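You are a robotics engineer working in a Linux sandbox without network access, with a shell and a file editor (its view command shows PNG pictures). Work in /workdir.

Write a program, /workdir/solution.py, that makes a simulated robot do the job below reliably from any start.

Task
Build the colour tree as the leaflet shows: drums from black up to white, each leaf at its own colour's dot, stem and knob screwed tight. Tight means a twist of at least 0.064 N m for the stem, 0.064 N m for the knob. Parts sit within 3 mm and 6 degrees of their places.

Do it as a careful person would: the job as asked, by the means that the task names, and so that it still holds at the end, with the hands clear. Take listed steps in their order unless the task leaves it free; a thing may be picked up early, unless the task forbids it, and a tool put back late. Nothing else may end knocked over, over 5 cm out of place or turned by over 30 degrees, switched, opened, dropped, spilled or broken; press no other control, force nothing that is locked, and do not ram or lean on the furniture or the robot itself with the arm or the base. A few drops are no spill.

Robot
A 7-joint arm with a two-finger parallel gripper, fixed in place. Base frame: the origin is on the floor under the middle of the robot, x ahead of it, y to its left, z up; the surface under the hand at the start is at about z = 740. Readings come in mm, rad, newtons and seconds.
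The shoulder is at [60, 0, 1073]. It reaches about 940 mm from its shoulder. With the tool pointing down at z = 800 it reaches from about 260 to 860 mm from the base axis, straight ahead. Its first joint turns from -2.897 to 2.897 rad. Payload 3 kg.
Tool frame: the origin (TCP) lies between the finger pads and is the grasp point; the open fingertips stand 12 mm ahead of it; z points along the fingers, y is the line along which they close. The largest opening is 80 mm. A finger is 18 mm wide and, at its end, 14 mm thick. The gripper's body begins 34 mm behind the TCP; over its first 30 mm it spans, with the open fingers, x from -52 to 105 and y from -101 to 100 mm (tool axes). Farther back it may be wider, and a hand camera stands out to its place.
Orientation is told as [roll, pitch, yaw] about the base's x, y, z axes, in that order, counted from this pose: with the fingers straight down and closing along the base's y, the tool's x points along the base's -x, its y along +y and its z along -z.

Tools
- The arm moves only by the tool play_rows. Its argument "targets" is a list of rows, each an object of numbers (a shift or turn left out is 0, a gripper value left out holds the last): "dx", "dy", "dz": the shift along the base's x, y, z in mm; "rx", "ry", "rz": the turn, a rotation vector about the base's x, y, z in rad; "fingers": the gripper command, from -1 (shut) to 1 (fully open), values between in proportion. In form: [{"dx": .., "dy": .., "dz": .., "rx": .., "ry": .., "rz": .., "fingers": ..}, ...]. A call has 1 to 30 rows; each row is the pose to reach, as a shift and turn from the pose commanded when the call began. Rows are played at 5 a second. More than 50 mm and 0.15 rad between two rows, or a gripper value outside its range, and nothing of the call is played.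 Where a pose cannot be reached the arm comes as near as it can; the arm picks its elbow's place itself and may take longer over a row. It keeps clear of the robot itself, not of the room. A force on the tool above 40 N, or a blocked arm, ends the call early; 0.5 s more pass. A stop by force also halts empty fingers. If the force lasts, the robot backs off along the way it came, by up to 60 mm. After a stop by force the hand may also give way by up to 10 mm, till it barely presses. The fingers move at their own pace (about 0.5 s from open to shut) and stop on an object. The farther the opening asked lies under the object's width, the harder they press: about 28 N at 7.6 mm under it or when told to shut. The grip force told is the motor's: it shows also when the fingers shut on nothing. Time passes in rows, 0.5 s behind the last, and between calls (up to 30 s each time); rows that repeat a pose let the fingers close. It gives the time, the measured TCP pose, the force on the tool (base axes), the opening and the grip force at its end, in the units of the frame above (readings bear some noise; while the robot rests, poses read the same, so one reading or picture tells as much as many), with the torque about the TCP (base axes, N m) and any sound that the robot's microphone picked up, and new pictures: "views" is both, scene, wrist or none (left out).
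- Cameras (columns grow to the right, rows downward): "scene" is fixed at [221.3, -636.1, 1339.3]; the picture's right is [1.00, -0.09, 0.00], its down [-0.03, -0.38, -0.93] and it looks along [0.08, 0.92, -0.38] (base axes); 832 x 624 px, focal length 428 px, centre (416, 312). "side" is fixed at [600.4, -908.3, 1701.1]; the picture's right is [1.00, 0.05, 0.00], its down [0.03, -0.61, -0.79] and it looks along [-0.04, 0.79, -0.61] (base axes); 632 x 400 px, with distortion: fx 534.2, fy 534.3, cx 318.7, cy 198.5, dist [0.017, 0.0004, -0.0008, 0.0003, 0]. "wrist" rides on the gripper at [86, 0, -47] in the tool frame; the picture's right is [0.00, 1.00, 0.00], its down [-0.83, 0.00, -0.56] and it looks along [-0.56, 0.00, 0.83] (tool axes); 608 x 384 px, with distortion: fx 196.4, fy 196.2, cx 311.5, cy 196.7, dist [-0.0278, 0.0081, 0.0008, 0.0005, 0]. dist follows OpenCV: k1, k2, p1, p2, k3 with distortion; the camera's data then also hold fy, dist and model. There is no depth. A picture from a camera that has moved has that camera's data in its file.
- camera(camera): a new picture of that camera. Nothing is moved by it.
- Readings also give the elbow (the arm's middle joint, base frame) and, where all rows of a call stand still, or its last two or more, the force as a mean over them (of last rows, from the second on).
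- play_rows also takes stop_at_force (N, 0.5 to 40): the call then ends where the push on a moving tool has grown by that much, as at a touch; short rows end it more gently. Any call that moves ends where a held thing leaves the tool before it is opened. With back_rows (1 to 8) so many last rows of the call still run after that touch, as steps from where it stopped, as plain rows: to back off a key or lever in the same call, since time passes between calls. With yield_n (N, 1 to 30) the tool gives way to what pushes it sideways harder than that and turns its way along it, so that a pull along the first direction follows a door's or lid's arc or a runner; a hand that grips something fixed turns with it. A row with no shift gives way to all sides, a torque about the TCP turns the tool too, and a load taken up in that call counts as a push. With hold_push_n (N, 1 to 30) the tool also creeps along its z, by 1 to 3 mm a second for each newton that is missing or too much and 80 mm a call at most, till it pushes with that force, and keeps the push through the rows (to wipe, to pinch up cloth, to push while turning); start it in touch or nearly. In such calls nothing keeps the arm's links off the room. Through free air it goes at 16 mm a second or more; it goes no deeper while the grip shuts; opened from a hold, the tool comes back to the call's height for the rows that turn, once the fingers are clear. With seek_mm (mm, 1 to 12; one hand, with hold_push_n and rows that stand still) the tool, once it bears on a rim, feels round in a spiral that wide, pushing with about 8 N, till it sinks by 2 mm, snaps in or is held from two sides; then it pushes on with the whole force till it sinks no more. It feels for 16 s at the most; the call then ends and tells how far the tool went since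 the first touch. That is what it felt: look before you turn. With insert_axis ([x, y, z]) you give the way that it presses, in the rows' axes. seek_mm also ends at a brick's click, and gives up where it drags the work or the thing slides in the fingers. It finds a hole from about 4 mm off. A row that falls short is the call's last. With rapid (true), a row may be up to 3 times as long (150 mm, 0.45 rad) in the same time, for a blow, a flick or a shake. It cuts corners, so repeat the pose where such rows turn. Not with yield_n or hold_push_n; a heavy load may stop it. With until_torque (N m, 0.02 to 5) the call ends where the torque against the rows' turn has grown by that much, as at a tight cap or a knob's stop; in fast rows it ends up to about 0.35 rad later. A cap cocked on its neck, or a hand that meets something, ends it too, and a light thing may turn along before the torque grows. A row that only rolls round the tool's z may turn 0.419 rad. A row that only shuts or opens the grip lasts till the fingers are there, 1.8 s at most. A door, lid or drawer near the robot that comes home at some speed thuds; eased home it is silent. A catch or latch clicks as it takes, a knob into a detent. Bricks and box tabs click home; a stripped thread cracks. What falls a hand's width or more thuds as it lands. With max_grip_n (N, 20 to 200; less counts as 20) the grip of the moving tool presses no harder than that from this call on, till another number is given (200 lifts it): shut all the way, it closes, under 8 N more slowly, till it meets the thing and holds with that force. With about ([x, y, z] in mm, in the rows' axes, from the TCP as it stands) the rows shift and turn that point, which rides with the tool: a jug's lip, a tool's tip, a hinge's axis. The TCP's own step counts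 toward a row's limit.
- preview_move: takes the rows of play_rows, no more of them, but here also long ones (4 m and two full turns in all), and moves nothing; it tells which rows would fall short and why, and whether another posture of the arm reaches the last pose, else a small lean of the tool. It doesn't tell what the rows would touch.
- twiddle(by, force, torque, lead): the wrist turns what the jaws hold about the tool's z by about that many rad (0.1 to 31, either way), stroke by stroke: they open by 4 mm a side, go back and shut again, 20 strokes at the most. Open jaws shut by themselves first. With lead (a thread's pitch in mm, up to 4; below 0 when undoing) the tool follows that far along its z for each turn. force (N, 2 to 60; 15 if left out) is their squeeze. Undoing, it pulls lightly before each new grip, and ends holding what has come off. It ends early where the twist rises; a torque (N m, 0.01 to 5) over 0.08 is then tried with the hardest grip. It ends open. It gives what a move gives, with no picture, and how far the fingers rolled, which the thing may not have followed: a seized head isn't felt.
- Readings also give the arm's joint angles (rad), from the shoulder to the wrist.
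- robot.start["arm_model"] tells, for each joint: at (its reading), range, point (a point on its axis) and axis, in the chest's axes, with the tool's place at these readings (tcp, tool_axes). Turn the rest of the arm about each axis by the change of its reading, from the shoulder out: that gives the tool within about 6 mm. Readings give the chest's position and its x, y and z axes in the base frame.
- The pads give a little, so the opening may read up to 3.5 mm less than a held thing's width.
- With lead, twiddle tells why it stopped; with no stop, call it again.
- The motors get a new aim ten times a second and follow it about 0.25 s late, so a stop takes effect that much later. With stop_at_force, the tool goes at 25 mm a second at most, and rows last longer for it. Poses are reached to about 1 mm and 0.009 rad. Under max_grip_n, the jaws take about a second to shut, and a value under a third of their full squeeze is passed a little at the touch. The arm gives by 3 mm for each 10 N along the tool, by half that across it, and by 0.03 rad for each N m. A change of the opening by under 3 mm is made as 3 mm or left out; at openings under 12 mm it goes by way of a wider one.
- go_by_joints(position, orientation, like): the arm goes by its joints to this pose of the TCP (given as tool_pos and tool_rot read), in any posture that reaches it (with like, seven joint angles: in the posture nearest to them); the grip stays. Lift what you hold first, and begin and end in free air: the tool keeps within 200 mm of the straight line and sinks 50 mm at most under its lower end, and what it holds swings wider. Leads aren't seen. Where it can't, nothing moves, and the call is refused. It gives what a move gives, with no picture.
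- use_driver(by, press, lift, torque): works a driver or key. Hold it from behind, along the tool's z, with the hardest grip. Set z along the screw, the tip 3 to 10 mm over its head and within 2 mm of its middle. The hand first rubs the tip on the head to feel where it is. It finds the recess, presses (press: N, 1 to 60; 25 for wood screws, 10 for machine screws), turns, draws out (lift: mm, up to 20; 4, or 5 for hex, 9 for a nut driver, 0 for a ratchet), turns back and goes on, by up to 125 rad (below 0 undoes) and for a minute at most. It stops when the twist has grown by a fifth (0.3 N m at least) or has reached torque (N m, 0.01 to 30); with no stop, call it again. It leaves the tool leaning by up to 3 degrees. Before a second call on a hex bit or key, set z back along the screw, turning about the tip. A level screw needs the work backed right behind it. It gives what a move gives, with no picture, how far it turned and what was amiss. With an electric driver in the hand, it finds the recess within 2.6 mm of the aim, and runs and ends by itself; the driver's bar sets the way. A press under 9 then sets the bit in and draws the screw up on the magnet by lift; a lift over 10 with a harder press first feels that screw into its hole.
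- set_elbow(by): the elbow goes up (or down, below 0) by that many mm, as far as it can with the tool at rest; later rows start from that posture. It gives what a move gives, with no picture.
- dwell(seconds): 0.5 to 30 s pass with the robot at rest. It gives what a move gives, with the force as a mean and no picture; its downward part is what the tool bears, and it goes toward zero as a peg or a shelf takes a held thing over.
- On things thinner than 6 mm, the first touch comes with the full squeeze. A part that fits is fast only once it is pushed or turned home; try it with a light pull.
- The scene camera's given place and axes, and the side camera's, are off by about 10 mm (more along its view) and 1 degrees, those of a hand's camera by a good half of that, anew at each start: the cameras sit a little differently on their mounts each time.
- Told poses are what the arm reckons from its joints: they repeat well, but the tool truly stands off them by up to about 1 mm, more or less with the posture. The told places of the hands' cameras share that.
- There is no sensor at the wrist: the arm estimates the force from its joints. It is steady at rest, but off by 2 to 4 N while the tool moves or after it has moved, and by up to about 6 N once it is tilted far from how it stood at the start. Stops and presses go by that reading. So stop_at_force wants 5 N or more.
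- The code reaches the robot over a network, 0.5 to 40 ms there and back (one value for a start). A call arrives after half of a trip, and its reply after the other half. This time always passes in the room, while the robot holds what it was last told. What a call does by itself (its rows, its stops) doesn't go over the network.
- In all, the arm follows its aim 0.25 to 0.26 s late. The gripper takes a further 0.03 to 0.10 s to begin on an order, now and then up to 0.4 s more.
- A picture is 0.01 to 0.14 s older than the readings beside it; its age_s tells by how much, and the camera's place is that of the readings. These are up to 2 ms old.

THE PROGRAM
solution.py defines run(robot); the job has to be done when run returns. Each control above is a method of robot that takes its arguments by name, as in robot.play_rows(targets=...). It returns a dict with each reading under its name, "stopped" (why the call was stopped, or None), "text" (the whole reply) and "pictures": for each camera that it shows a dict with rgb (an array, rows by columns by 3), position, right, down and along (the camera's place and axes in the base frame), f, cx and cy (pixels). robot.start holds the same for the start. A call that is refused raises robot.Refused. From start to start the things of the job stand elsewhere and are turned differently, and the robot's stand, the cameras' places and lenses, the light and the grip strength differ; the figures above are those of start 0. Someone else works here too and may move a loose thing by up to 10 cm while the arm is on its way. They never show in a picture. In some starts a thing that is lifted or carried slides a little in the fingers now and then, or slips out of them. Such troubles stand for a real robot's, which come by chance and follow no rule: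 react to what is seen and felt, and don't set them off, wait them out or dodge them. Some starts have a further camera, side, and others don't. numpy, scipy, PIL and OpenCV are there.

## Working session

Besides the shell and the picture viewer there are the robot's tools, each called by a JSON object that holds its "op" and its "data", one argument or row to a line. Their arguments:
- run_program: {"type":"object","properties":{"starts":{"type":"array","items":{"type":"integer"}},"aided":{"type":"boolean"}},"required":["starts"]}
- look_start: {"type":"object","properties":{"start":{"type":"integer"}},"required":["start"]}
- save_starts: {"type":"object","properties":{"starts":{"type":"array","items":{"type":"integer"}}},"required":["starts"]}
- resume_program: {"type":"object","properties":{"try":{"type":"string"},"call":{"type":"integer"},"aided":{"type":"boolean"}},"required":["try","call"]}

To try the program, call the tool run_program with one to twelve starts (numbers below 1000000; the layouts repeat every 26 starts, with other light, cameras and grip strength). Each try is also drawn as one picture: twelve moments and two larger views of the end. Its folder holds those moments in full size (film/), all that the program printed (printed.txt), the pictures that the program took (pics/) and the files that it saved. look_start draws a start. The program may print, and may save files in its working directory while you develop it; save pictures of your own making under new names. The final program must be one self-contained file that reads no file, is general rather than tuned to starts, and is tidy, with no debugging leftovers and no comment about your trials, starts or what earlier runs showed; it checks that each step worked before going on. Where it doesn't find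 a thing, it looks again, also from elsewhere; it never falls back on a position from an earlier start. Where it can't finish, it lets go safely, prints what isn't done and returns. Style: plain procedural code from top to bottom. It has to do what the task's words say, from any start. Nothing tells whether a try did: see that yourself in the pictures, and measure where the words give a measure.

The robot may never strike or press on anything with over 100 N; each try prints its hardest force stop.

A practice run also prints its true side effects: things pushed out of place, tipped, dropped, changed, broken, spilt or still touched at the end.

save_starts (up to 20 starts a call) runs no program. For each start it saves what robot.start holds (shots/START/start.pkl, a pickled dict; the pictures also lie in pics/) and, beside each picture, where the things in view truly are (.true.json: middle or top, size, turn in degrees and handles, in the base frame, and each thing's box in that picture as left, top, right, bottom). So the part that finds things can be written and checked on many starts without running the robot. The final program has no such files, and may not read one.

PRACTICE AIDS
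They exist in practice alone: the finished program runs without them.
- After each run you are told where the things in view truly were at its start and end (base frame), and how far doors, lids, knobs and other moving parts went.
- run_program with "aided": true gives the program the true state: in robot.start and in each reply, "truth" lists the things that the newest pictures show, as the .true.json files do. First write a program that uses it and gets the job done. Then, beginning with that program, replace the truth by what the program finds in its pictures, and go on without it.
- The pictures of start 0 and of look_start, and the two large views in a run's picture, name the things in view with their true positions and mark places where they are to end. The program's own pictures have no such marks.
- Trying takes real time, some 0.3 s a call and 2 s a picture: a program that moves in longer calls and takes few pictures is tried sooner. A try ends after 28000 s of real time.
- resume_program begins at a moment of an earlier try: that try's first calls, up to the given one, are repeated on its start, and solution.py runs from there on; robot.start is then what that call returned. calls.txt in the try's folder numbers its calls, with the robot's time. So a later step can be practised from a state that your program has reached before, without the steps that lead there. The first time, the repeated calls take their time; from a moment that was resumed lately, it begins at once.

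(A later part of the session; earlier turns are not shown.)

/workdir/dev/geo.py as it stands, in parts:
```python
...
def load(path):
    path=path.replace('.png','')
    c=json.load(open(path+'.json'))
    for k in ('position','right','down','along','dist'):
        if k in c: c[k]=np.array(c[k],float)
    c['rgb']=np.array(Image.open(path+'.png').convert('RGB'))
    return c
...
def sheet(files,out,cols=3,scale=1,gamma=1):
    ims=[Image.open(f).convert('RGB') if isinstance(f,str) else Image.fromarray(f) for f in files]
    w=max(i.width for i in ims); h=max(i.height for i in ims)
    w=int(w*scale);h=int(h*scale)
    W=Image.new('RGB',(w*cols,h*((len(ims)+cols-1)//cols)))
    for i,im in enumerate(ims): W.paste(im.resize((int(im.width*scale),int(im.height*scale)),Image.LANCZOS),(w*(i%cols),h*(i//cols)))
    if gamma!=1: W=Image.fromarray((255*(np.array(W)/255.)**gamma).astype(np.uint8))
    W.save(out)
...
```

View /workdir/v/a.png

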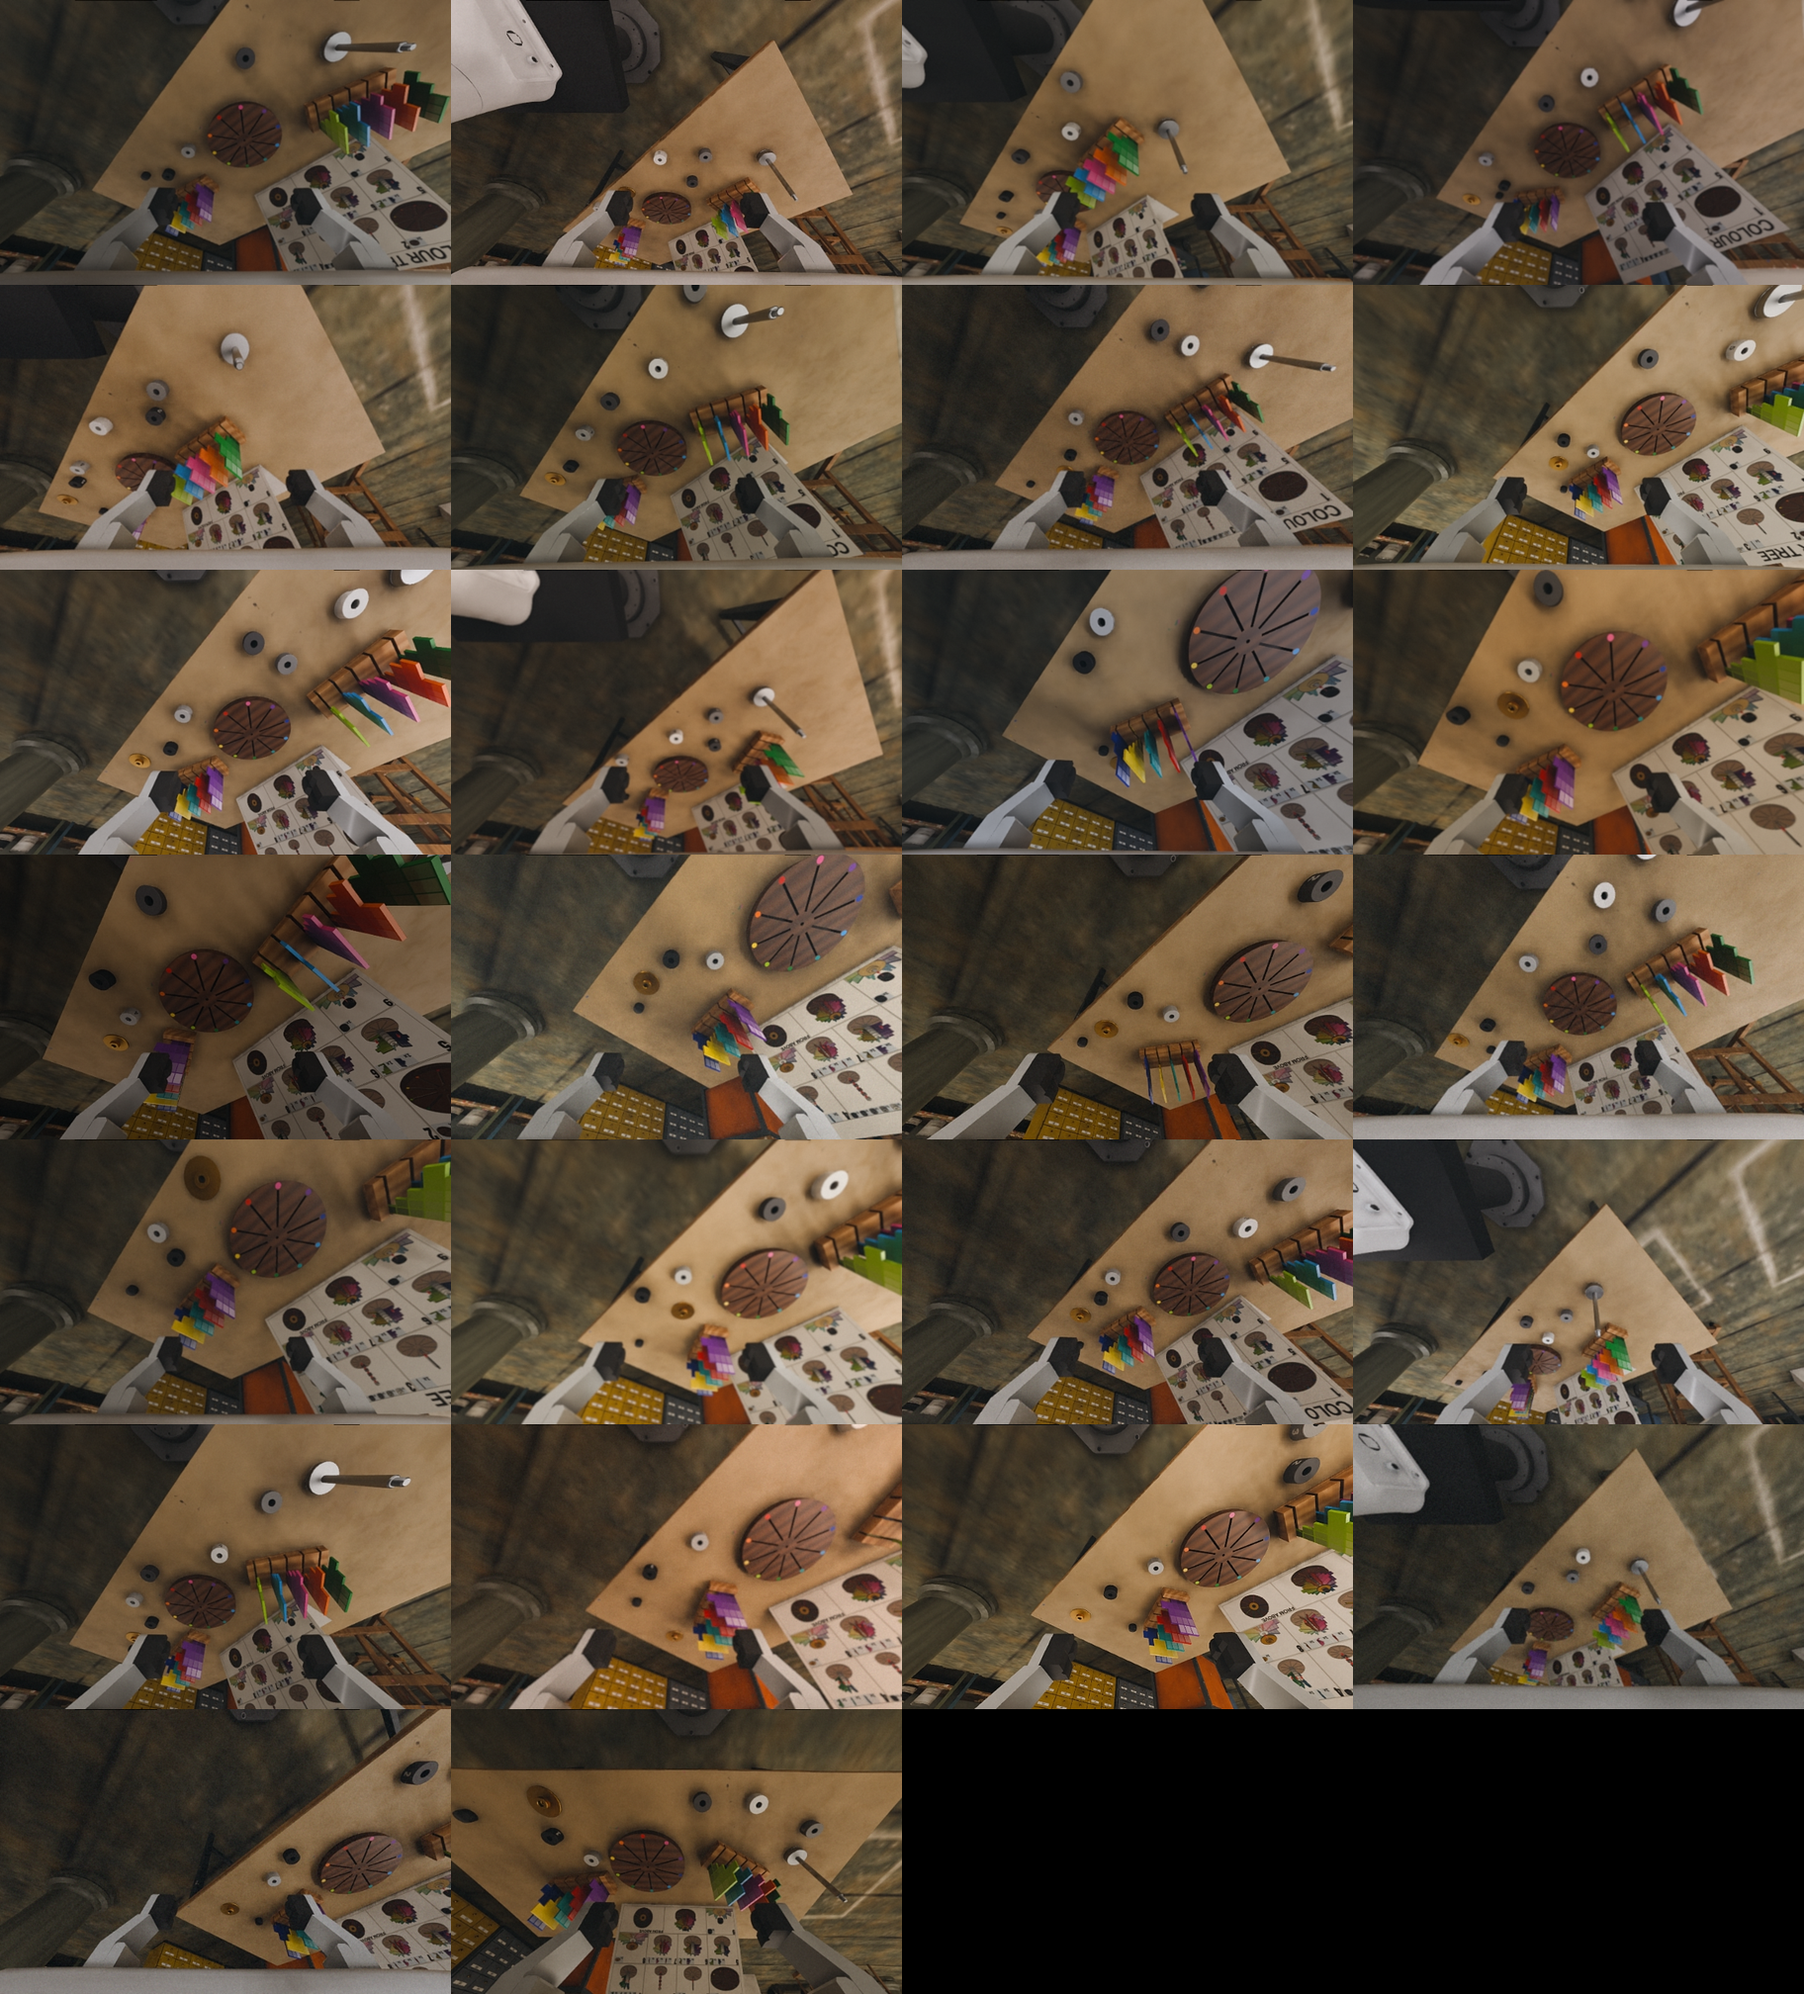

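```bash
cd /workdir; python3 -c "
import sys; sys.path.insert(0,'dev')
from geo import *
np.set_printoptions(suppress=True,precision=3,linewidth=200)
for s in range(26):
    d=pickle.load(open(f'shots/{s}/start.pkl','rb'))
    c=d['pictures']['wrist']; R=Rot.from_euler('xyz',d['tool_rot']).as_matrix()@np.diag([-1,1,-1.])
    print(s,c['rgb'].shape,round(c['f'],1),round(c['cx']),round(c['cy']),R.T@(np.array(c['position'])-d['tool_pos']),R.T@c['along'],np.array(c['dist'])[:2],d['chest position'] if 'chest position' in d else '',d['arm_model'].keys() if s==0 and hasattr(d['arm_model'],'keys') else '')
d=pickle.load(open(f'shots/0/start.pkl','rb'))
print(d.keys()); print(d['arm_model'])
"
```

```text
0 (384, 608, 3) 196.4 312 197 [ 86.1  -1.6 -46.7] [-0.561  0.     0.828] [-0.028  0.008] [0.1, -0.0, 1072.9] dict_keys(['at', 'range', 'point', 'axis', 'slides', 'tcp', 'tool_axes'])
1 (384, 608, 3) 196.4 312 197 [ 86.7   0.  -46.6] [-0.563 -0.     0.826] [-0.028  0.008] [-0.1, -0.1, 1072.9] 
2 (384, 608, 3) 196.4 312 197 [ 84.7  -0.4 -47.2] [-0.562  0.001  0.827] [-0.028  0.008] [-0.1, -0.1, 1073.1] 
3 (384, 608, 3) 196.4 312 197 [ 84.889   0.831 -46.661] [-0.563  0.     0.826] [-0.028  0.008] [0.2, 0.1, 1073.1] 
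4 (384, 608, 3) 196.4 312 197 [ 87.1  -0.3 -46.8] [-0.561  0.001  0.828] [-0.028  0.008] [-0.1, 0.2, 1072.9] 
5 (384, 608, 3) 196.4 312 197 [ 84.9   1.2 -47. ] [-0.561  0.002  0.828] [-0.028  0.008] [0.0, -0.0, 1073.1] 
6 (384, 608, 3) 196.4 312 197 [ 86.     -0.993 -46.398] [-0.562  0.001  0.827] [-0.028  0.008] [0.3, -0.0, 1072.9] 
7 (384, 608, 3) 196.4 312 197 [ 85.    0.  -46.8] [-0.562  0.     0.827] [-0.028  0.008] [0.0, -0.0, 1073.1] 
8 (384, 608, 3) 196.4 312 197 [ 86.507  -0.9   -46.473] [-0.561  0.001  0.828] [-0.028  0.008] [-0.0, -0.0, 1072.9] 
9 (384, 608, 3) 196.4 312 197 [ 85.1  -1.2 -46.9] [-0.563 -0.     0.827] [-0.028  0.008] [-0.1, 0.2, 1072.8] 
10 (384, 608, 3) 196.4 312 197 [ 85.904   1.042 -46.8  ] [-0.563  0.001  0.826] [-0.028  0.008] [0.0, -0.1, 1073.0] 
11 (384, 608, 3) 196.4 312 197 [ 85.899  -0.772 -47.2  ] [-0.562  0.001  0.827] [-0.028  0.008] [-0.1, -0.1, 1072.9] 
12 (384, 608, 3) 196.4 312 197 [ 86.5    -0.073 -46.8  ] [-0.562  0.     0.827] [-0.028  0.008] [-0.1, -0.1, 1073.0] 
13 (384, 608, 3) 196.4 312 197 [ 85.901  -0.814 -46.9  ] [-0.563 -0.001  0.827] [-0.028  0.008] [-0.1, 0.0, 1073.0] 
14 (384, 608, 3) 196.4 312 197 [ 84.9   0.3 -47. ] [-0.563  0.     0.827] [-0.028  0.008] [-0.1, 0.0, 1073.1] 
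15 (384, 608, 3) 196.4 312 197 [ 85.5   1.4 -46.8] [-0.562  0.     0.827] [-0.028  0.008] [0.2, -0.2, 1072.9] 
16 (384, 608, 3) 196.4 312 197 [ 87.293  -0.093 -46.525] [-0.562 -0.     0.827] [-0.028  0.008] [-0.1, 0.2, 1072.9] 
17 (384, 608, 3) 196.4 312 197 [ 86.394   1.1   -46.727] [-0.563 -0.     0.827] [-0.028  0.008] [0.1, -0.0, 1073.1] 
18 (384, 608, 3) 196.4 312 197 [ 86.   -0.9 -46.9] [-0.562  0.     0.827] [-0.028  0.008] [0.1, -0.2, 1073.1] 
19 (384, 608, 3) 196.4 312 197 [ 86.103   1.322 -46.897] [-0.562  0.001  0.827] [-0.028  0.008] [-0.1, 0.0, 1073.1] 
20 (384, 608, 3) 196.4 312 197 [ 86.9  -0.2 -47. ] [-0.562  0.     0.827] [-0.028  0.008] [0.0, -0.0, 1073.0] 
21 (384, 608, 3) 196.4 312 197 [ 85.9   1.  -46.8] [-0.562 -0.002  0.827] [-0.028  0.008] [0.1, 0.1, 1073.1] 
22 (384, 608, 3) 196.4 312 197 [ 86.    1.1 -46.7] [-0.564  0.     0.826] [-0.028  0.008] [-0.1, 0.2, 1073.0] 
23 (384, 608, 3) 196.4 312 197 [ 85.4   1.  -46.9] [-0.562  0.001  0.827] [-0.028  0.008] [-0.0, -0.2, 1073.0] 
24 (384, 608, 3) 196.4 312 197 [ 84.6  -0.3 -46.6] [-0.563  0.001  0.827] [-0.028  0.008] [-0.0, -0.1, 1072.9] 
25 (384, 608, 3) 196.4 312 197 [ 84.4     0.169 -46.7  ] [-0.563  0.001  0.827] [-0.028  0.008] [0.0, -0.2, 1072.9] 
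dict_keys(['stopped', 'text', 'time_s', 'tool_pos', 'tool_rot', 'ft_force', 'wrist_torque', 'opening', 'grip_force', 'joint angles', 'elbow', 'chest position', 'chest axes', 'pictures', 'arm_model'])
{'at': [0.54803, -0.33126, 0.03037, 2.45201, 0.01169, 1.02032, 0.57072], 'range': [[-2.86234, 2.86234], [-1.72788, 1.72788], [-2.86234, 2.86234], [0.10472, 3.03687], [-2.86234, 2.86234], [-0.57596, 3.12414], [-3.64774, 2.07694]], 'point': [[60.0, 0.0, 0.0], [60.0, 0.0, 0.0], [-27.7, -53.5, 298.8], [37.5, -10.8, 325.6], [348.8, 190.2, 195.2], [348.8, 190.2, 195.2], [422.9, 237.7, 88.3]], 'axis': [[0.0, 0.0, 1.0], [-0.521, 0.8535, 0.0], [-0.2776, -0.1695, 0.9456], [-0.5453, 0.8382, -0.0099], [0.7174, 0.4606, -0.5227], [-0.5402, 0.8415, 0.0001], [0.0003, 0.0003, -1.0]], 'slides': [False, False, False, False, False, False, False], 'tcp': [422.9, 237.8, -11.7], 'tool_axes': [[-1.0, 0.0, -0.0003], [0.0, 1.0, 0.0003], [0.0003, 0.0003, -1.0]]}
```

```bash
mkdir -p /workdir/src; cd /workdir; cat > src/00_head.py <<'EOF'
"""Builds the colour tree: stem, five drums, ten leaves, crown disc and knob.

Everything is found with the wrist camera, which is first calibrated on the dots of the base.
Lengths are in mm and angles in rad. A hand attitude is (yaw, pitch, roll): at zero pitch and
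roll the fingers point down, and the camera looks from behind them along the yaw.
"""
from types import SimpleNamespace

import cv2
import numpy as np
from scipy.ndimage import gaussian_filter1d, map_coordinates
from scipy.optimize import least_squares
from scipy.spatial.transform import Rotation

TABLE = 740.0
BASE_TOP, BASE_RADIUS = TABLE + 24, 104.0
DOT_Z, DOT_RING, DOT_RADIUS = BASE_TOP + 0.4, 98.0, 5.25
DOTS = {  # counter-clockwise round the base, with their usual look
    'green': (25, 81, 37), 'teal': (21, 100, 101), 'light blue': (32, 113, 165),
    'dark blue': (30, 48, 107), 'purple': (85, 48, 109), 'pink': (175, 56, 100),
    'red': (144, 18, 6), 'orange': (162, 67, 6), 'yellow': (154, 123, 11), 'lime': (91, 111, 16)}
DOT_ANGLES = np.arange(10) * np.pi / 5
LEAVES = {  # in the leaflet's order, with the cells of each row from the top down
    'light blue': (3, 5, 4, 3, 2), 'teal': (3, 4, 4, 3, 2), 'green': (3, 4, 5, 3, 2),
    'dark blue': (3, 3, 4, 5, 4), 'lime': (4, 5, 3, 2, 1), 'purple': (3, 4, 4, 5, 3),
    'yellow': (5, 4, 3, 2, 1), 'pink': (4, 5, 4, 3, 2), 'red': (3, 4, 5, 4, 2),
    'orange': (3, 5, 4, 2, 1)}

SHOULDER = np.array([60.0, 0.0, 1073.0])
CAMERA_IN_TOOL = np.array([86.0, 0.0, -47.0])
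CAMERA_AXIS = np.array([-0.562, 0.0, 0.827])
UP = np.array([0.0, 0.0, 1.0])
HIGH = TABLE + 335

job = SimpleNamespace()


class Stuck(Exception):
    """A step can't be finished."""


EOF
cat > src/10_geo.py <<'EOF'
# ---------------------------------------------------------------- geometry and pictures

def wrap(angle):
    return (angle + np.pi) % (2 * np.pi) - np.pi


def heading(angle):
    """Level unit vector(s) at that angle."""
    return np.stack([np.cos(angle), np.sin(angle), np.zeros_like(angle)], -1)


def at_height(p, z):
    return np.array([p[0], p[1], z], float)


def azimuth(p):
    return np.arctan2(p[1] - SHOULDER[1], p[0] - SHOULDER[0])


def apart(p, q):
    return np.hypot(p[0] - q[0], p[1] - q[1])


def turned(rotvec):
    return Rotation.from_rotvec(rotvec).as_matrix()


def tool_axes(attitude):
    return Rotation.from_euler('xyz', attitude[::-1]).as_matrix() @ np.diag([-1.0, 1.0, -1.0])


def attitude_of(axes):
    return Rotation.from_matrix(axes @ np.diag([-1.0, 1.0, -1.0])).as_euler('xyz')[::-1]


def view_of(reply):
    """The wrist picture of a reply, with the camera's data and the tool's pose."""
    c = reply['pictures']['wrist']
    return SimpleNamespace(
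        rgb=np.asarray(c['rgb'], np.float32), place=np.array(c['position'], float),
        axes=np.array([c['right'], c['down'], c['along']], float),
        focal=np.array([c['f'], c.get('fy', c['f'])]), centre=np.array([c['cx'], c['cy']]),
        dist=np.array(c.get('dist', np.zeros(5)), float), tcp=np.array(reply['tool_pos'], float),
        tool=tool_axes(np.array(reply['tool_rot'])[::-1]), opening=reply['opening'])


def camera_pose(view, mount=None):
    """The camera's place and axes, corrected for how it truly sits on its mount."""
    mount = job.mount if mount is None else mount
    return view.place + mount[:3] @ view.axes, turned(mount[3:]).T @ view.axes


def project(view, points, mount=None):
    """Pixels of points; what lies behind or far beside the camera lands outside the picture."""
    place, axes = camera_pose(view, mount)
    q = (np.asarray(points, float) - place) @ axes.T
    depth = np.maximum(q[..., 2], 1e-3)
    x, y = np.clip(q[..., 0] / depth, -3, 3), np.clip(q[..., 1] / depth, -3, 3)
    k1, k2, p1, p2, k3 = view.dist
    r = x * x + y * y
    g = 1 + r * (k1 + r * (k2 + r * k3))
    return view.centre + view.focal * np.stack([x * g + 2 * p1 * x * y + p2 * (r + 2 * x * x),
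                                                y * g + p1 * (r + 2 * y * y) + 2 * p2 * x * y], -1)


def in_sight(view, points):
    """Which points lie in the picture and are not behind the robot's own hand."""
    uv = project(view, points)
    rows, columns = view.rgb.shape[:2]
    framed = (uv[..., 0] > 2) & (uv[..., 0] < columns - 3) & (uv[..., 1] > 2) & (uv[..., 1] < rows - 45)
    eye = (camera_pose(view)[0] - view.tcp) @ view.tool
    ray = (np.asarray(points, float) - view.tcp) @ view.tool - eye
    for x in (-12.0, 0.0, 12.0):
        t = (x - eye[0]) / np.minimum(ray[..., 0], -1e-6)
        side = np.abs(eye[1] + t * ray[..., 1]) - view.opening / 2
        z = eye[2] + t * ray[..., 2]
        framed &= ~((t < 1) & (z < 15) & (side > -3) & (side < 19 + np.clip(8 - z, 0, 40)))
    return framed


def sample(image, uv):
    """Picture values at an array of pixels."""
    flat = np.asarray(uv, np.float32).reshape(-1, 2)
    padded = np.concatenate([flat, np.zeros((-len(flat) % 512, 2), np.float32)]).reshape(-1, 512, 2)
    values = cv2.remap(image, padded[..., 0], padded[..., 1], cv2.INTER_LINEAR, borderMode=cv2.BORDER_REPLICATE)
    return values.reshape(-1, *image.shape[2:])[:len(flat)].reshape(np.shape(uv)[:-1] + image.shape[2:])


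def colours_at(view, points):
    return sample(view.rgb, project(view, points))


def level_grid(middle, half, step):
    """A square of points on the level plane through middle; columns run along x, rows along y."""
    ticks = np.arange(-half, half + step / 2, step)
    x, y = np.meshgrid(ticks, ticks)
    return np.asarray(middle, float) + np.stack([x, y, np.zeros_like(x)], -1)


def blurred(image, sigma):
    return cv2.GaussianBlur(np.asarray(image, np.float32), (0, 0), sigma)


def shifted(image, dx, dy):
    """The image as read dx columns and dy rows further on."""
    return cv2.warpAffine(image, np.array([[1.0, 0, -dx], [0, 1.0, -dy]]), image.shape[1::-1])


def tint(rgb):
    """Colour without its brightness."""
    rgb = np.asarray(rgb, np.float32) + 6
    return rgb / np.linalg.norm(rgb, axis=-1, keepdims=True)


EOF
cat > src/20_base.py <<'EOF'
# ---------------------------------------------------------------- the base and the camera's mount

def dot_places(base):
    """Middles of the ten dots of a base at (x, y, angle of the first dot)."""
    return at_height(base, DOT_Z) + DOT_RING * heading(base[2] + DOT_ANGLES)


def search_base(view, middle, half):
    """The best match for a ring of ten dots with a dark slot leading to each: (score, base)."""
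    step = 2.0
    grid = level_grid(at_height(middle, DOT_Z), half, step)
    seen = cv2.erode(in_sight(view, grid).astype(np.uint8), np.ones((5, 5)))
    image = np.log(colours_at(view, grid) + 12)
    dots = np.minimum(np.linalg.norm(blurred(image, 1.2) - blurred(image, 3.5), axis=2), 0.25) * seen
    grey = image.mean(2)
    slots = np.clip(blurred(grey, 3) - blurred(grey, 0.7), -0.15, 0.15) * seen
    slots = blurred(slots, 0.7)
    best = (-np.inf, None)
    for angle in np.arange(18) * np.pi / 90:
        score = np.zeros_like(dots)
        for way in angle + DOT_ANGLES:
            on, off = heading(way)[:2] / step, heading(way + np.pi / 10)[:2] / step
            score += shifted(dots, *on * DOT_RING) - shifted(dots, *off * 85)
            for radius in (45, 62, 79):
                score += 0.5 * (shifted(slots, *on * radius) - shifted(slots, *off * radius))
        peak = np.unravel_index(score.argmax(), score.shape)
        if score[peak] > best[0]:
            best = (score[peak], np.array([*grid[peak][:2], angle]))
    score, base = best
    found, usual = tint(colours_at(view, dot_places(base))), tint(list(DOTS.values()))
    match = [np.sum(np.roll(found, -k, 0) * usual) for k in range(10)]
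    base[2] += DOT_ANGLES[np.argmax(match)]
    return score * (max(match) > 9.3), base


def locate_dot(view, guess):
    """The middle of the dot near guess, or None if no whole dot is seen there."""
    step = 0.4
    offsets = level_grid(np.zeros(3), 9.2, step)
    radius = np.linalg.norm(offsets, axis=2)
    middle = np.array(guess, float)
    for turn in range(6):
        if not in_sight(view, middle + offsets[::23, ::23] * 0.7).all():
            return None
        image = colours_at(view, middle + offsets)
        inner = np.median(image[radius < 3], 0)
        outer = np.median(image[(radius > 6.5) & (radius < 8)], 0)
        contrast = np.linalg.norm(inner - outer) + 1e-3
        weight = np.clip((0.65 - np.linalg.norm(image - inner, axis=2) / contrast) / 0.3, 0, 1)
        weight = weight * (radius < (9 if turn < 2 else 6.8)) + 1e-9
        middle = middle + np.tensordot(weight, offsets) / weight.sum()
    size = np.sqrt(weight.sum() / np.pi) * step
    return middle if contrast > 18 and abs(size - DOT_RADIUS) < 0.8 else None


def dots_in(view, base):
    """Numbers and places of the dots that a view shows near where they are expected."""
    found = [(k, locate_dot(view, p)) for k, p in enumerate(dot_places(base))]
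    found = [(k, p) for k, p in found if p is not None]
    return np.array([k for k, _ in found], int), np.array([p for _, p in found]).reshape(-1, 3)


def calibrate(views, base):
    """Finds how the camera sits on its mount, and the base, from the dots in several views."""
    sightings = []
    for view in views:
        score, rough = search_base(view, base, 135)
        if score > 1.2:
            numbers, places = dots_in(view, rough)
            sightings.append((view, numbers, project(view, places)))
    if sum(len(numbers) >= 5 for _, numbers, _ in sightings) < 4:
        return None

    def misfit(x):
        dots = dot_places(x[:3]) + UP * x[3]
        errors = [(project(view, dots[numbers], x[4:]) - uv).ravel() for view, numbers, uv in sightings]
        return np.concatenate(errors + [[x[3] * 0.4], x[4:7] * 0.02, x[7:] * 10])

    fit = least_squares(misfit, np.r_[base, np.zeros(7)], loss='soft_l1', f_scale=0.3, x_scale='jac')
    spread = np.median(np.abs(fit.fun))
    trace('calibration', fit.x, spread, [len(n) for _, n, _ in sightings])
    if spread > 0.4:
        return None
    job.mount = fit.x[4:]
    return fit.x[:3]


EOF
cat > dev/lib.py <<'EOF'
import sys, glob, pickle, json, os, time
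sys.path.insert(0,'/workdir/dev')
import numpy as np
from PIL import Image
from geo import sheet, truth
np.set_printoptions(suppress=True,precision=3,linewidth=200)
def trace(*a): print(*[np.round(x,3) if isinstance(x,(np.ndarray,float,np.floating)) else x for x in a])
for _f in sorted(glob.glob('/workdir/src/[0-9]*.py')): exec(compile(open(_f).read(),_f,'exec'))
job.mount=np.zeros(6)
def save(im,path='/workdir/v/a.png',g=1.0,k=1):
    im=np.clip(np.asarray(im,float),0,255); im=(255*(im/255)**g).astype(np.uint8)
    if k!=1: im=cv2.resize(im,None,fx=k,fy=k,interpolation=cv2.INTER_CUBIC)
    Image.fromarray(im).save(path)
EOF
cat > dev/t1.py <<'EOF'
from lib import *
for s in range(26):
    d=pickle.load(open(f'/workdir/shots/{s}/start.pkl','rb')); v=view_of(d)
    t=time.time(); sc,b=search_base(v,(500,150),560)
    n,p=dots_in(v,b)
    print(s,round(sc,2),b,len(n),round(time.time()-t,1))
EOF
python3 dev/t1.py
```

```text
0 3.84 [550.   272.     0.14] 10 2.3
1 3.35 [572.   318.     0.14] 8 2.3
2 0.0 [772.    448.      0.908] 1 2.3
3 3.53 [528.   306.     0.14] 9 2.2
4 0.0 [704.    552.      4.957] 1 2.0
5 3.66 [560.    342.      0.175] 10 1.8
6 3.61 [552.   346.     0.14] 10 1.5
7 3.96 [594.    380.      0.175] 10 2.2
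8 4.12 [666.    320.      0.175] 10 2.2
9 3.08 [626.   340.     0.14] 8 2.2
10 3.71 [488.   276.     0.14] 8 2.3
11 4.04 [526.    310.      0.175] 10 2.3
12 3.89 [486.    344.      0.175] 10 2.4
13 4.1 [388.   452.     0.14] 9 2.4
14 3.74 [520.    256.      0.175] 9 2.2
15 3.66 [554.   272.     0.14] 10 2.0
16 3.74 [492.   344.     0.14] 10 1.8
17 4.16 [596.   172.     0.14] 10 2.1
18 3.95 [592.   244.     0.14] 10 1.6
19 0.0 [644.    282.      0.803] 5 2.1
20 3.7 [644.   204.     0.14] 9 2.1
21 4.26 [530.    376.      0.175] 10 2.3
22 4.06 [488.    358.      0.175] 10 2.3
23 0.0 [568.   318.     0.14] 5 2.2
24 4.11 [662.    234.      0.175] 10 2.2
25 4.08 [ 582.    -150.       5.655] 10 1.6
```

```bash
cd /workdir; cat > src/15_move.py <<'EOF'
# ---------------------------------------------------------------- moving

def note(reply):
    """Keeps the newest readings; the yaw is counted on through the wrist's whole range."""
    job.reply = reply
    job.tcp = np.array(reply['tool_pos'], float)
    job.tool = tool_axes(np.array(reply['tool_rot'])[::-1])
    job.attitude = attitude_of(job.tool)
    around = azimuth(job.tcp) - reply['joint angles'][6]
    job.attitude[0] = around + wrap(job.attitude[0] - around)
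    job.opening = reply['opening']
    return reply


def within_wrist_range(attitude, p):
    """The same attitude, its yaw counted so that the wrist can take it at p."""
    middle = azimuth(p) + np.pi / 4
    return np.array([middle + wrap(attitude[0] - middle), attitude[1], attitude[2]])


def spare_reach(p, attitude):
    """How many mm the arm has left before it is stretched out, at that pose."""
    along = tool_axes(np.asarray(attitude, float))[:, 2]
    to_wrist = np.asarray(p) - 207 * along - SHOULDER
    lengthwise = to_wrist @ along
    crosswise = np.linalg.norm(to_wrist - lengthwise * along)
    return 717 - np.hypot(lengthwise, crosswise - 88)


def finger_command(opening):
    return float(np.clip(opening / 40 - 1, -1, 1))


def play(poses, opening=None, picture=False, **options):
    """Plays a list of (position, tool axes) from where the tool is; ends at the first stop."""
    origin = (job.tcp, job.tool)
    for first in range(0, len(poses), 30):
        part = poses[first:first + 30]
        rows = []
        for p, axes in part:
            values = np.r_[p - origin[0], Rotation.from_matrix(axes @ origin[1].T).as_rotvec()]
            rows.append(dict(zip(('dx', 'dy', 'dz', 'rx', 'ry', 'rz'), map(float, values))))
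            if opening is not None:
                rows[-1]['fingers'] = finger_command(opening)
        if picture and first + 30 >= len(poses):
            options['views'] = 'wrist'
        if note(job.robot.play_rows(targets=rows, **options))['stopped']:
            break
        origin = part[-1]
    trace('play', job.tcp, job.attitude, 'err', job.tcp - poses[-1][0], 'F', job.reply['ft_force'], job.opening, 'q7', job.reply['joint angles'][6], job.reply['stopped'] or '', 't', job.reply['time_s'])
    return job.reply['stopped']


def path(stops, step=45.0, swing=0.13):
    """Poses in even steps from the tool's pose through a list of (position, attitude)."""
    poses, p0, a0 = [], job.tcp, job.attitude
    for p1, a1 in stops:
        p1, a1 = np.asarray(p1, float), np.asarray(a1, float)
        count = int(max(1, np.ceil(np.linalg.norm(p1 - p0) / step), np.ceil(np.linalg.norm(a1 - a0) / swing)))
        poses += [(p0 + (p1 - p0) * t, tool_axes(a0 + (a1 - a0) * t)) for t in np.arange(1, count + 1) / count]
        p0, a0 = p1, a1
    return poses


def move(p, attitude=None, step=45.0, swing=0.13, rest=0, **options):
    """Goes straight to a pose and rests there for so many rows; tells why it was stopped, if it was."""
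    attitude = job.attitude if attitude is None else attitude
    poses = path([(p, attitude)], step, swing)
    return play(poses + poses[-1:] * rest, **options)


def travel(p, attitude, clear=HIGH, **options):
    """Goes to a pose by way of the height clear, where nothing stands in the way."""
    attitude = within_wrist_range(attitude, p)
    stops = [(p, attitude)]
    if p[2] < clear - 5:
        stops.insert(0, (at_height(p, clear), attitude))
    if job.tcp[2] < clear - 5:
        stops.insert(0, (at_height(job.tcp, clear), job.attitude))
    poses = path(stops)
    return play(poses + poses[-1:] * 2, **options)


def set_fingers(opening):
    note(job.robot.play_rows(targets=[{'fingers': finger_command(opening)}] * 2))
    return job.opening


def snapshot():
    """A picture from where the hand is now."""
    if 'wrist' not in (job.reply.get('pictures') or {}):
        play([(job.tcp, job.tool)], picture=True)
    view = view_of(job.reply)
    keep(view)
    return view


def look_from(p, attitude, **options):
    travel(p, attitude, picture=True, **options)
    return snapshot()


def look_at(target, distance, attitude, **options):
    """A picture from that distance, with the target a little before the picture's middle."""
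    axes = tool_axes(np.asarray(attitude, float))
    aim = turned([0, 0.2, 0]) @ CAMERA_AXIS
    return look_from(target - axes @ (CAMERA_IN_TOOL + aim * distance), attitude, **options)


def look_round(angle, radius, pitch=0.2):
    """A picture from high up, looking outward from the robot at that azimuth."""
    p = at_height(SHOULDER + radius * heading(angle), HIGH)
    return look_from(p, (angle, pitch, 0), opening=80)


EOF
cat > src/30_survey.py <<'EOF'
# ---------------------------------------------------------------- getting to know the table

def find_base():
    """Looks round till the base is seen, then calibrates the camera on it."""
    here = azimuth(job.tcp)
    for angle in (0.45, here, -0.2, 1.1, -0.85, 1.7, -1.5):
        view = look_round(angle, 500)
        score, base = search_base(view, SHOULDER + 560 * heading(angle), 480)
        if score < 2:
            continue
        middle, toward = at_height(base, DOT_Z), azimuth(base)
        views = [look_at(middle, distance, (toward + yaw, pitch, 0), clear=TABLE + 220)
                 for distance, yaw, pitch in ((290, -1.5, 0.3), (280, -0.5, -0.05), (260, 0.4, 0.5),
                                              (380, 1.3, 0.15), (270, 2.6, 0.35))]
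        base = calibrate(views + [view], base)
        if base is not None:
            job.base = base
            return views
    raise Stuck('the base was not found')


def survey():
    """Pictures of the whole table from an inner and an outer arc."""
    toward = azimuth(job.base)
    views = [look_round(toward + turn, 450) for turn in (0, 0.75)]
    views += [look_round(toward + turn, 720, 0.25) for turn in (0.85, 0.42, -0.42, -0.85)]
    return views + [look_round(toward - 0.75, 450)]


EOF
cat > dev/dbg.py <<'EOF'
import pickle as _pk
np.set_printoptions(suppress=True, linewidth=200)
_log=open('log.txt','w')
def trace(*a):
    _log.write(' '.join(str(np.round(x,3) if isinstance(x,(np.ndarray,float,np.floating)) else x) for x in a)+'\n'); _log.flush()
_n=[0]
def keep(view):
    _n[0]+=1
    d=dict(vars(view)); d['rgb']=view.rgb.astype(np.uint8); d['truth']=job.reply.get('truth'); d['mount']=job.mount; d['base']=getattr(job,'base',None)
    _pk.dump(d,open('view%03d.pkl'%_n[0],'wb')); trace('view',_n[0])
EOF
cat > dev/x1.py <<'EOF'
def run(robot):
    job.robot=robot; job.mount=np.zeros(6); note(robot.start)
    v=find_base(); v+=survey()
    _pk.dump(dict(mount=job.mount,base=job.base),open('state.pkl','wb'))
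    print(np.round(job.mount,3),np.round(job.base,3),job.reply['time_s'])
EOF
cat > mk.sh <<'EOF'
#!/bin/bash
# mk.sh [experiment]  : builds solution.py with the debug helpers
cd /workdir; cat src/[0-9]*.py dev/dbg.py $1 > solution.py; python3 -m py_compile solution.py
EOF
chmod +x mk.sh; ./mk.sh dev/x1.py
```

```text
(no output)
```

{"op": "run_program", "data": {
  "starts": [0,19],
  "aided": true
}}

```text
start 0: the program ran to its end; ended at 42 s after 13 calls; force stops 0; side effects: none; picture: runs/009_start0/film.png
truly, at the start (base frame, mm): red colour leaf middle [773.0, 121.0, 813.0], turned -143.0 degrees; orange colour leaf middle [426.0, 558.0, 813.0], turned -152.0 degrees; yellow colour leaf middle [819.0, 60.0, 813.0], turned -143.0 degrees; lime colour leaf middle [480.0, 458.0, 813.0], turned -152.0 degrees; green colour leaf middle [408.0, 592.0, 813.0], turned -152.0 degrees; teal colour leaf middle [803.0, 95.0, 813.0], turned -143.0 degrees; light blue colour leaf middle [462.0, 491.0, 813.0], turned -152.0 degrees; dark blue colour leaf middle [842.0, 30.0, 813.0], turned -143.0 degrees; purple colour leaf middle [750.0, 151.0, 813.0], turned -143.0 degrees; pink colour leaf middle [444.0, 525.0, 813.0], turned -152.0 degrees; black drum middle [708.0, 22.0, 752.0], turned 30.0 degrees; dark grey drum middle [358.0, 266.0, 752.0], turned 98.0 degrees; mid grey drum middle [198.0, 544.0, 752.0], turned 73.0 degrees; pale grey drum middle [604.0, 108.0, 752.0], turned -38.0 degrees; white drum middle [214.0, 369.0, 752.0], turned -86.0 degrees; crown disc middle [930.0, -105.0, 747.0], turned 153.0 degrees
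truly, at the end (base frame, mm): red colour leaf middle [773.0, 121.0, 813.0], turned -143.0 degrees; orange colour leaf middle [426.0, 558.0, 813.0], turned -152.0 degrees; yellow colour leaf middle [819.0, 60.0, 813.0], turned -143.0 degrees; lime colour leaf middle [480.0, 458.0, 813.0], turned -152.0 degrees; green colour leaf middle [408.0, 592.0, 813.0], turned -152.0 degrees; teal colour leaf middle [803.0, 95.0, 813.0], turned -143.0 degrees; light blue colour leaf middle [462.0, 491.0, 813.0], turned -152.0 degrees; dark blue colour leaf middle [842.0, 30.0, 813.0], turned -143.0 degrees; purple colour leaf middle [750.0, 151.0, 813.0], turned -143.0 degrees; pink colour leaf middle [444.0, 525.0, 813.0], turned -152.0 degrees; black drum middle [708.0, 22.0, 752.0], turned 30.0 degrees; dark grey drum middle [358.0, 266.0, 752.0], turned 98.0 degrees; mid grey drum middle [198.0, 544.0, 752.0], turned 73.0 degrees; pale grey drum middle [604.0, 108.0, 752.0], turned -38.0 degrees; white drum middle [214.0, 369.0, 752.0], turned -86.0 degrees; crown disc middle [930.0, -105.0, 747.0], turned 153.0 degrees
[-3.519  4.181 -4.107 -0.006  0.011 -0.006] [558.125 274.449   0.157] 42.0

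start 19: the program ran to its end; ended at 46 s after 13 calls; force stops 0; side effects: none; picture: runs/009_start19/film.png
truly, at the start (base frame, mm): red colour leaf middle [810.0, 177.0, 813.0], turned -96.0 degrees; orange colour leaf middle [467.0, 566.0, 813.0], turned -120.0 degrees; yellow colour leaf middle [885.0, 170.0, 813.0], turned -95.0 degrees; lime colour leaf middle [565.0, 508.0, 813.0], turned -120.0 degrees; green colour leaf middle [434.0, 585.0, 813.0], turned -120.0 degrees; teal colour leaf middle [848.0, 182.0, 813.0], turned -96.0 degrees; light blue colour leaf middle [532.0, 528.0, 813.0], turned -120.0 degrees; dark blue colour leaf middle [923.0, 166.0, 813.0], turned -96.0 degrees; purple colour leaf middle [772.0, 181.0, 813.0], turned -96.0 degrees; pink colour leaf middle [499.0, 547.0, 813.0], turned -120.0 degrees; black drum middle [770.0, -3.0, 752.0], turned -149.0 degrees; dark grey drum middle [386.0, 285.0, 752.0], turned 155.0 degrees; mid grey drum middle [356.0, 424.0, 752.0], turned 19.0 degrees; pale grey drum middle [686.0, 103.0, 752.0], turned -172.0 degrees; white drum middle [472.0, 347.0, 752.0], turned 62.0 degrees; crown disc middle [873.0, -16.0, 747.0], turned -143.0 degrees
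truly, at the end (base frame, mm): red colour leaf middle [810.0, 177.0, 813.0], turned -96.0 degrees; orange colour leaf middle [467.0, 566.0, 813.0], turned -120.0 degrees; yellow colour leaf middle [885.0, 170.0, 813.0], turned -95.0 degrees; lime colour leaf middle [565.0, 508.0, 813.0], turned -120.0 degrees; green colour leaf middle [434.0, 585.0, 813.0], turned -120.0 degrees; teal colour leaf middle [848.0, 182.0, 813.0], turned -96.0 degrees; light blue colour leaf middle [532.0, 528.0, 813.0], turned -120.0 degrees; dark blue colour leaf middle [923.0, 166.0, 813.0], turned -96.0 degrees; purple colour leaf middle [772.0, 181.0, 813.0], turned -96.0 degrees; pink colour leaf middle [499.0, 547.0, 813.0], turned -120.0 degrees; black drum middle [770.0, -3.0, 752.0], turned -149.0 degrees; dark grey drum middle [386.0, 285.0, 752.0], turned 155.0 degrees; mid grey drum middle [356.0, 424.0, 752.0], turned 19.0 degrees; pale grey drum middle [686.0, 103.0, 752.0], turned -172.0 degrees; white drum middle [472.0, 347.0, 752.0], turned 62.0 degrees; crown disc middle [873.0, -16.0, 747.0], turned -143.0 degrees
[-4.724 -2.248  0.641  0.007 -0.004  0.005] [629.43  276.956   0.156] 45.5
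```

```bash
cd /workdir; ls runs/009_start19; cat runs/009_start19/log.txt; cat >> dev/lib.py <<'EOF'
def loadv(f):
    d=pickle.load(open(f,'rb')); d['rgb']=d['rgb'].astype(np.float32); return SimpleNamespace(**d)
def loadrun(r):
    vs=[loadv(f) for f in sorted(glob.glob(f'/workdir/runs/{r}/view*.pkl'))]
    m=[v for v in vs if v.base is not None]
    if m: job.mount=m[0].mount; job.base=m[0].base
    return vs
def show(vs,out='/workdir/v/a.png',cols=3,scale=1): sheet([(v.rgb if hasattr(v,'rgb') else v).clip(0,255).astype(np.uint8) for v in vs],out,cols,scale)
EOF
cd dev; python3 -c "
from lib import *
vs=loadrun('009_start19'); show(vs,cols=3)"
```

```text
calls.txt
film
film.png
log.txt
pics
printed.txt
solution.py
state.pkl
view001.pkl
view002.pkl
view003.pkl
view004.pkl
view005.pkl
view006.pkl
view007.pkl
view008.pkl
view009.pkl
view010.pkl
view011.pkl
view012.pkl
view013.pkl
play [ 510.  217. 1075.] [0.454 0.199 0.002] err [-0.224 -0.483  0.   ] F [1.3, 1.6, -0.6] 80.1 q7 0.005  t 3.4
view 1
play [653.  251.7 983. ] [-1.04   0.304  0.   ] err [0.289 0.748 0.308] F [-0.1, 0.0, 0.7] 80.1 q7 1.061  t 8.4
view 2
play [599.3 286.8 973.8] [-0.038 -0.054 -0.003] err [-0.225  0.004 -0.432] F [1.6, 0.3, -0.2] 80.1 q7 0.449  t 11.2
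view 3
play [675.7 340.8 961.2] [0.785 0.448 0.002] err [-8.375 -5.331 20.688] F [1.0, 0.2, -0.5] 80.1 q7 -0.309  t 13.6
view 4
play [ 634.9  270.3 1073.8] [ 1.763  0.154 -0.   ] err [-0.184 -0.711  0.287] F [1.7, -0.2, 0.1] 80.1 q7 -1.255  t 16.3
view 5
play [580.7 289.6 960.1] [ 3.056  0.349 -0.003] err [ 0.307 -0.071 -0.333] F [0.9, 0.4, -0.5] 80.1 q7 -2.183  t 19.4
view 6
calibration [629.43  276.956   0.156   0.27   -4.724  -2.248   0.641   0.007  -0.004   0.005] 0.087 [10, 10, 10, 10, 10, 10]
play [ 464.2  196.7 1075.3] [0.454 0.199 0.002] err [-0.474 -0.123  0.3  ] F [2.3, -0.1, 0.3] 80.1 q7 0.009  t 26.9
view 7
play [ 222.1  419.9 1074.4] [ 1.201  0.204 -0.004] err [ 0.167  0.046 -0.6  ] F [0.6, 0.4, 0.6] 80.1 q7 -0.042  t 29.5
view 8
play [ 250.6  692.5 1074.8] [1.304 0.246 0.002] err [-0.134 -1.777 -0.2  ] F [1.1, -0.5, -0.4] 80.1 q7 0.052  t 32.5
view 9
play [ 512.3  556.5 1074.9] [0.892 0.251 0.002] err [-10.495   4.938  -0.1  ] F [0.4, -0.7, -0.8] 80.1 q7 0.028  t 34.8
view 10
play [ 777.2   23.6 1074. ] [0.037 0.25  0.002] err [-2.415  0.07  -1.   ] F [0.2, 0.3, 1.0] 80.1 q7 -0.023  t 39.3
view 11
play [ 726.5 -265.9 1075.1] [-0.387  0.246 -0.002] err [ 2.585 12.698  0.1  ] F [-0.3, 0.5, 0.0] 80.1 q7 -0.024  t 42.0
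view 12
play [ 490.6 -132.6 1074.9] [-0.3    0.202  0.002] err [ 0.343 -0.772 -0.1  ] F [0.6, 0.4, 0.0] 80.1 q7 0.007  t 45.5
view 13
```

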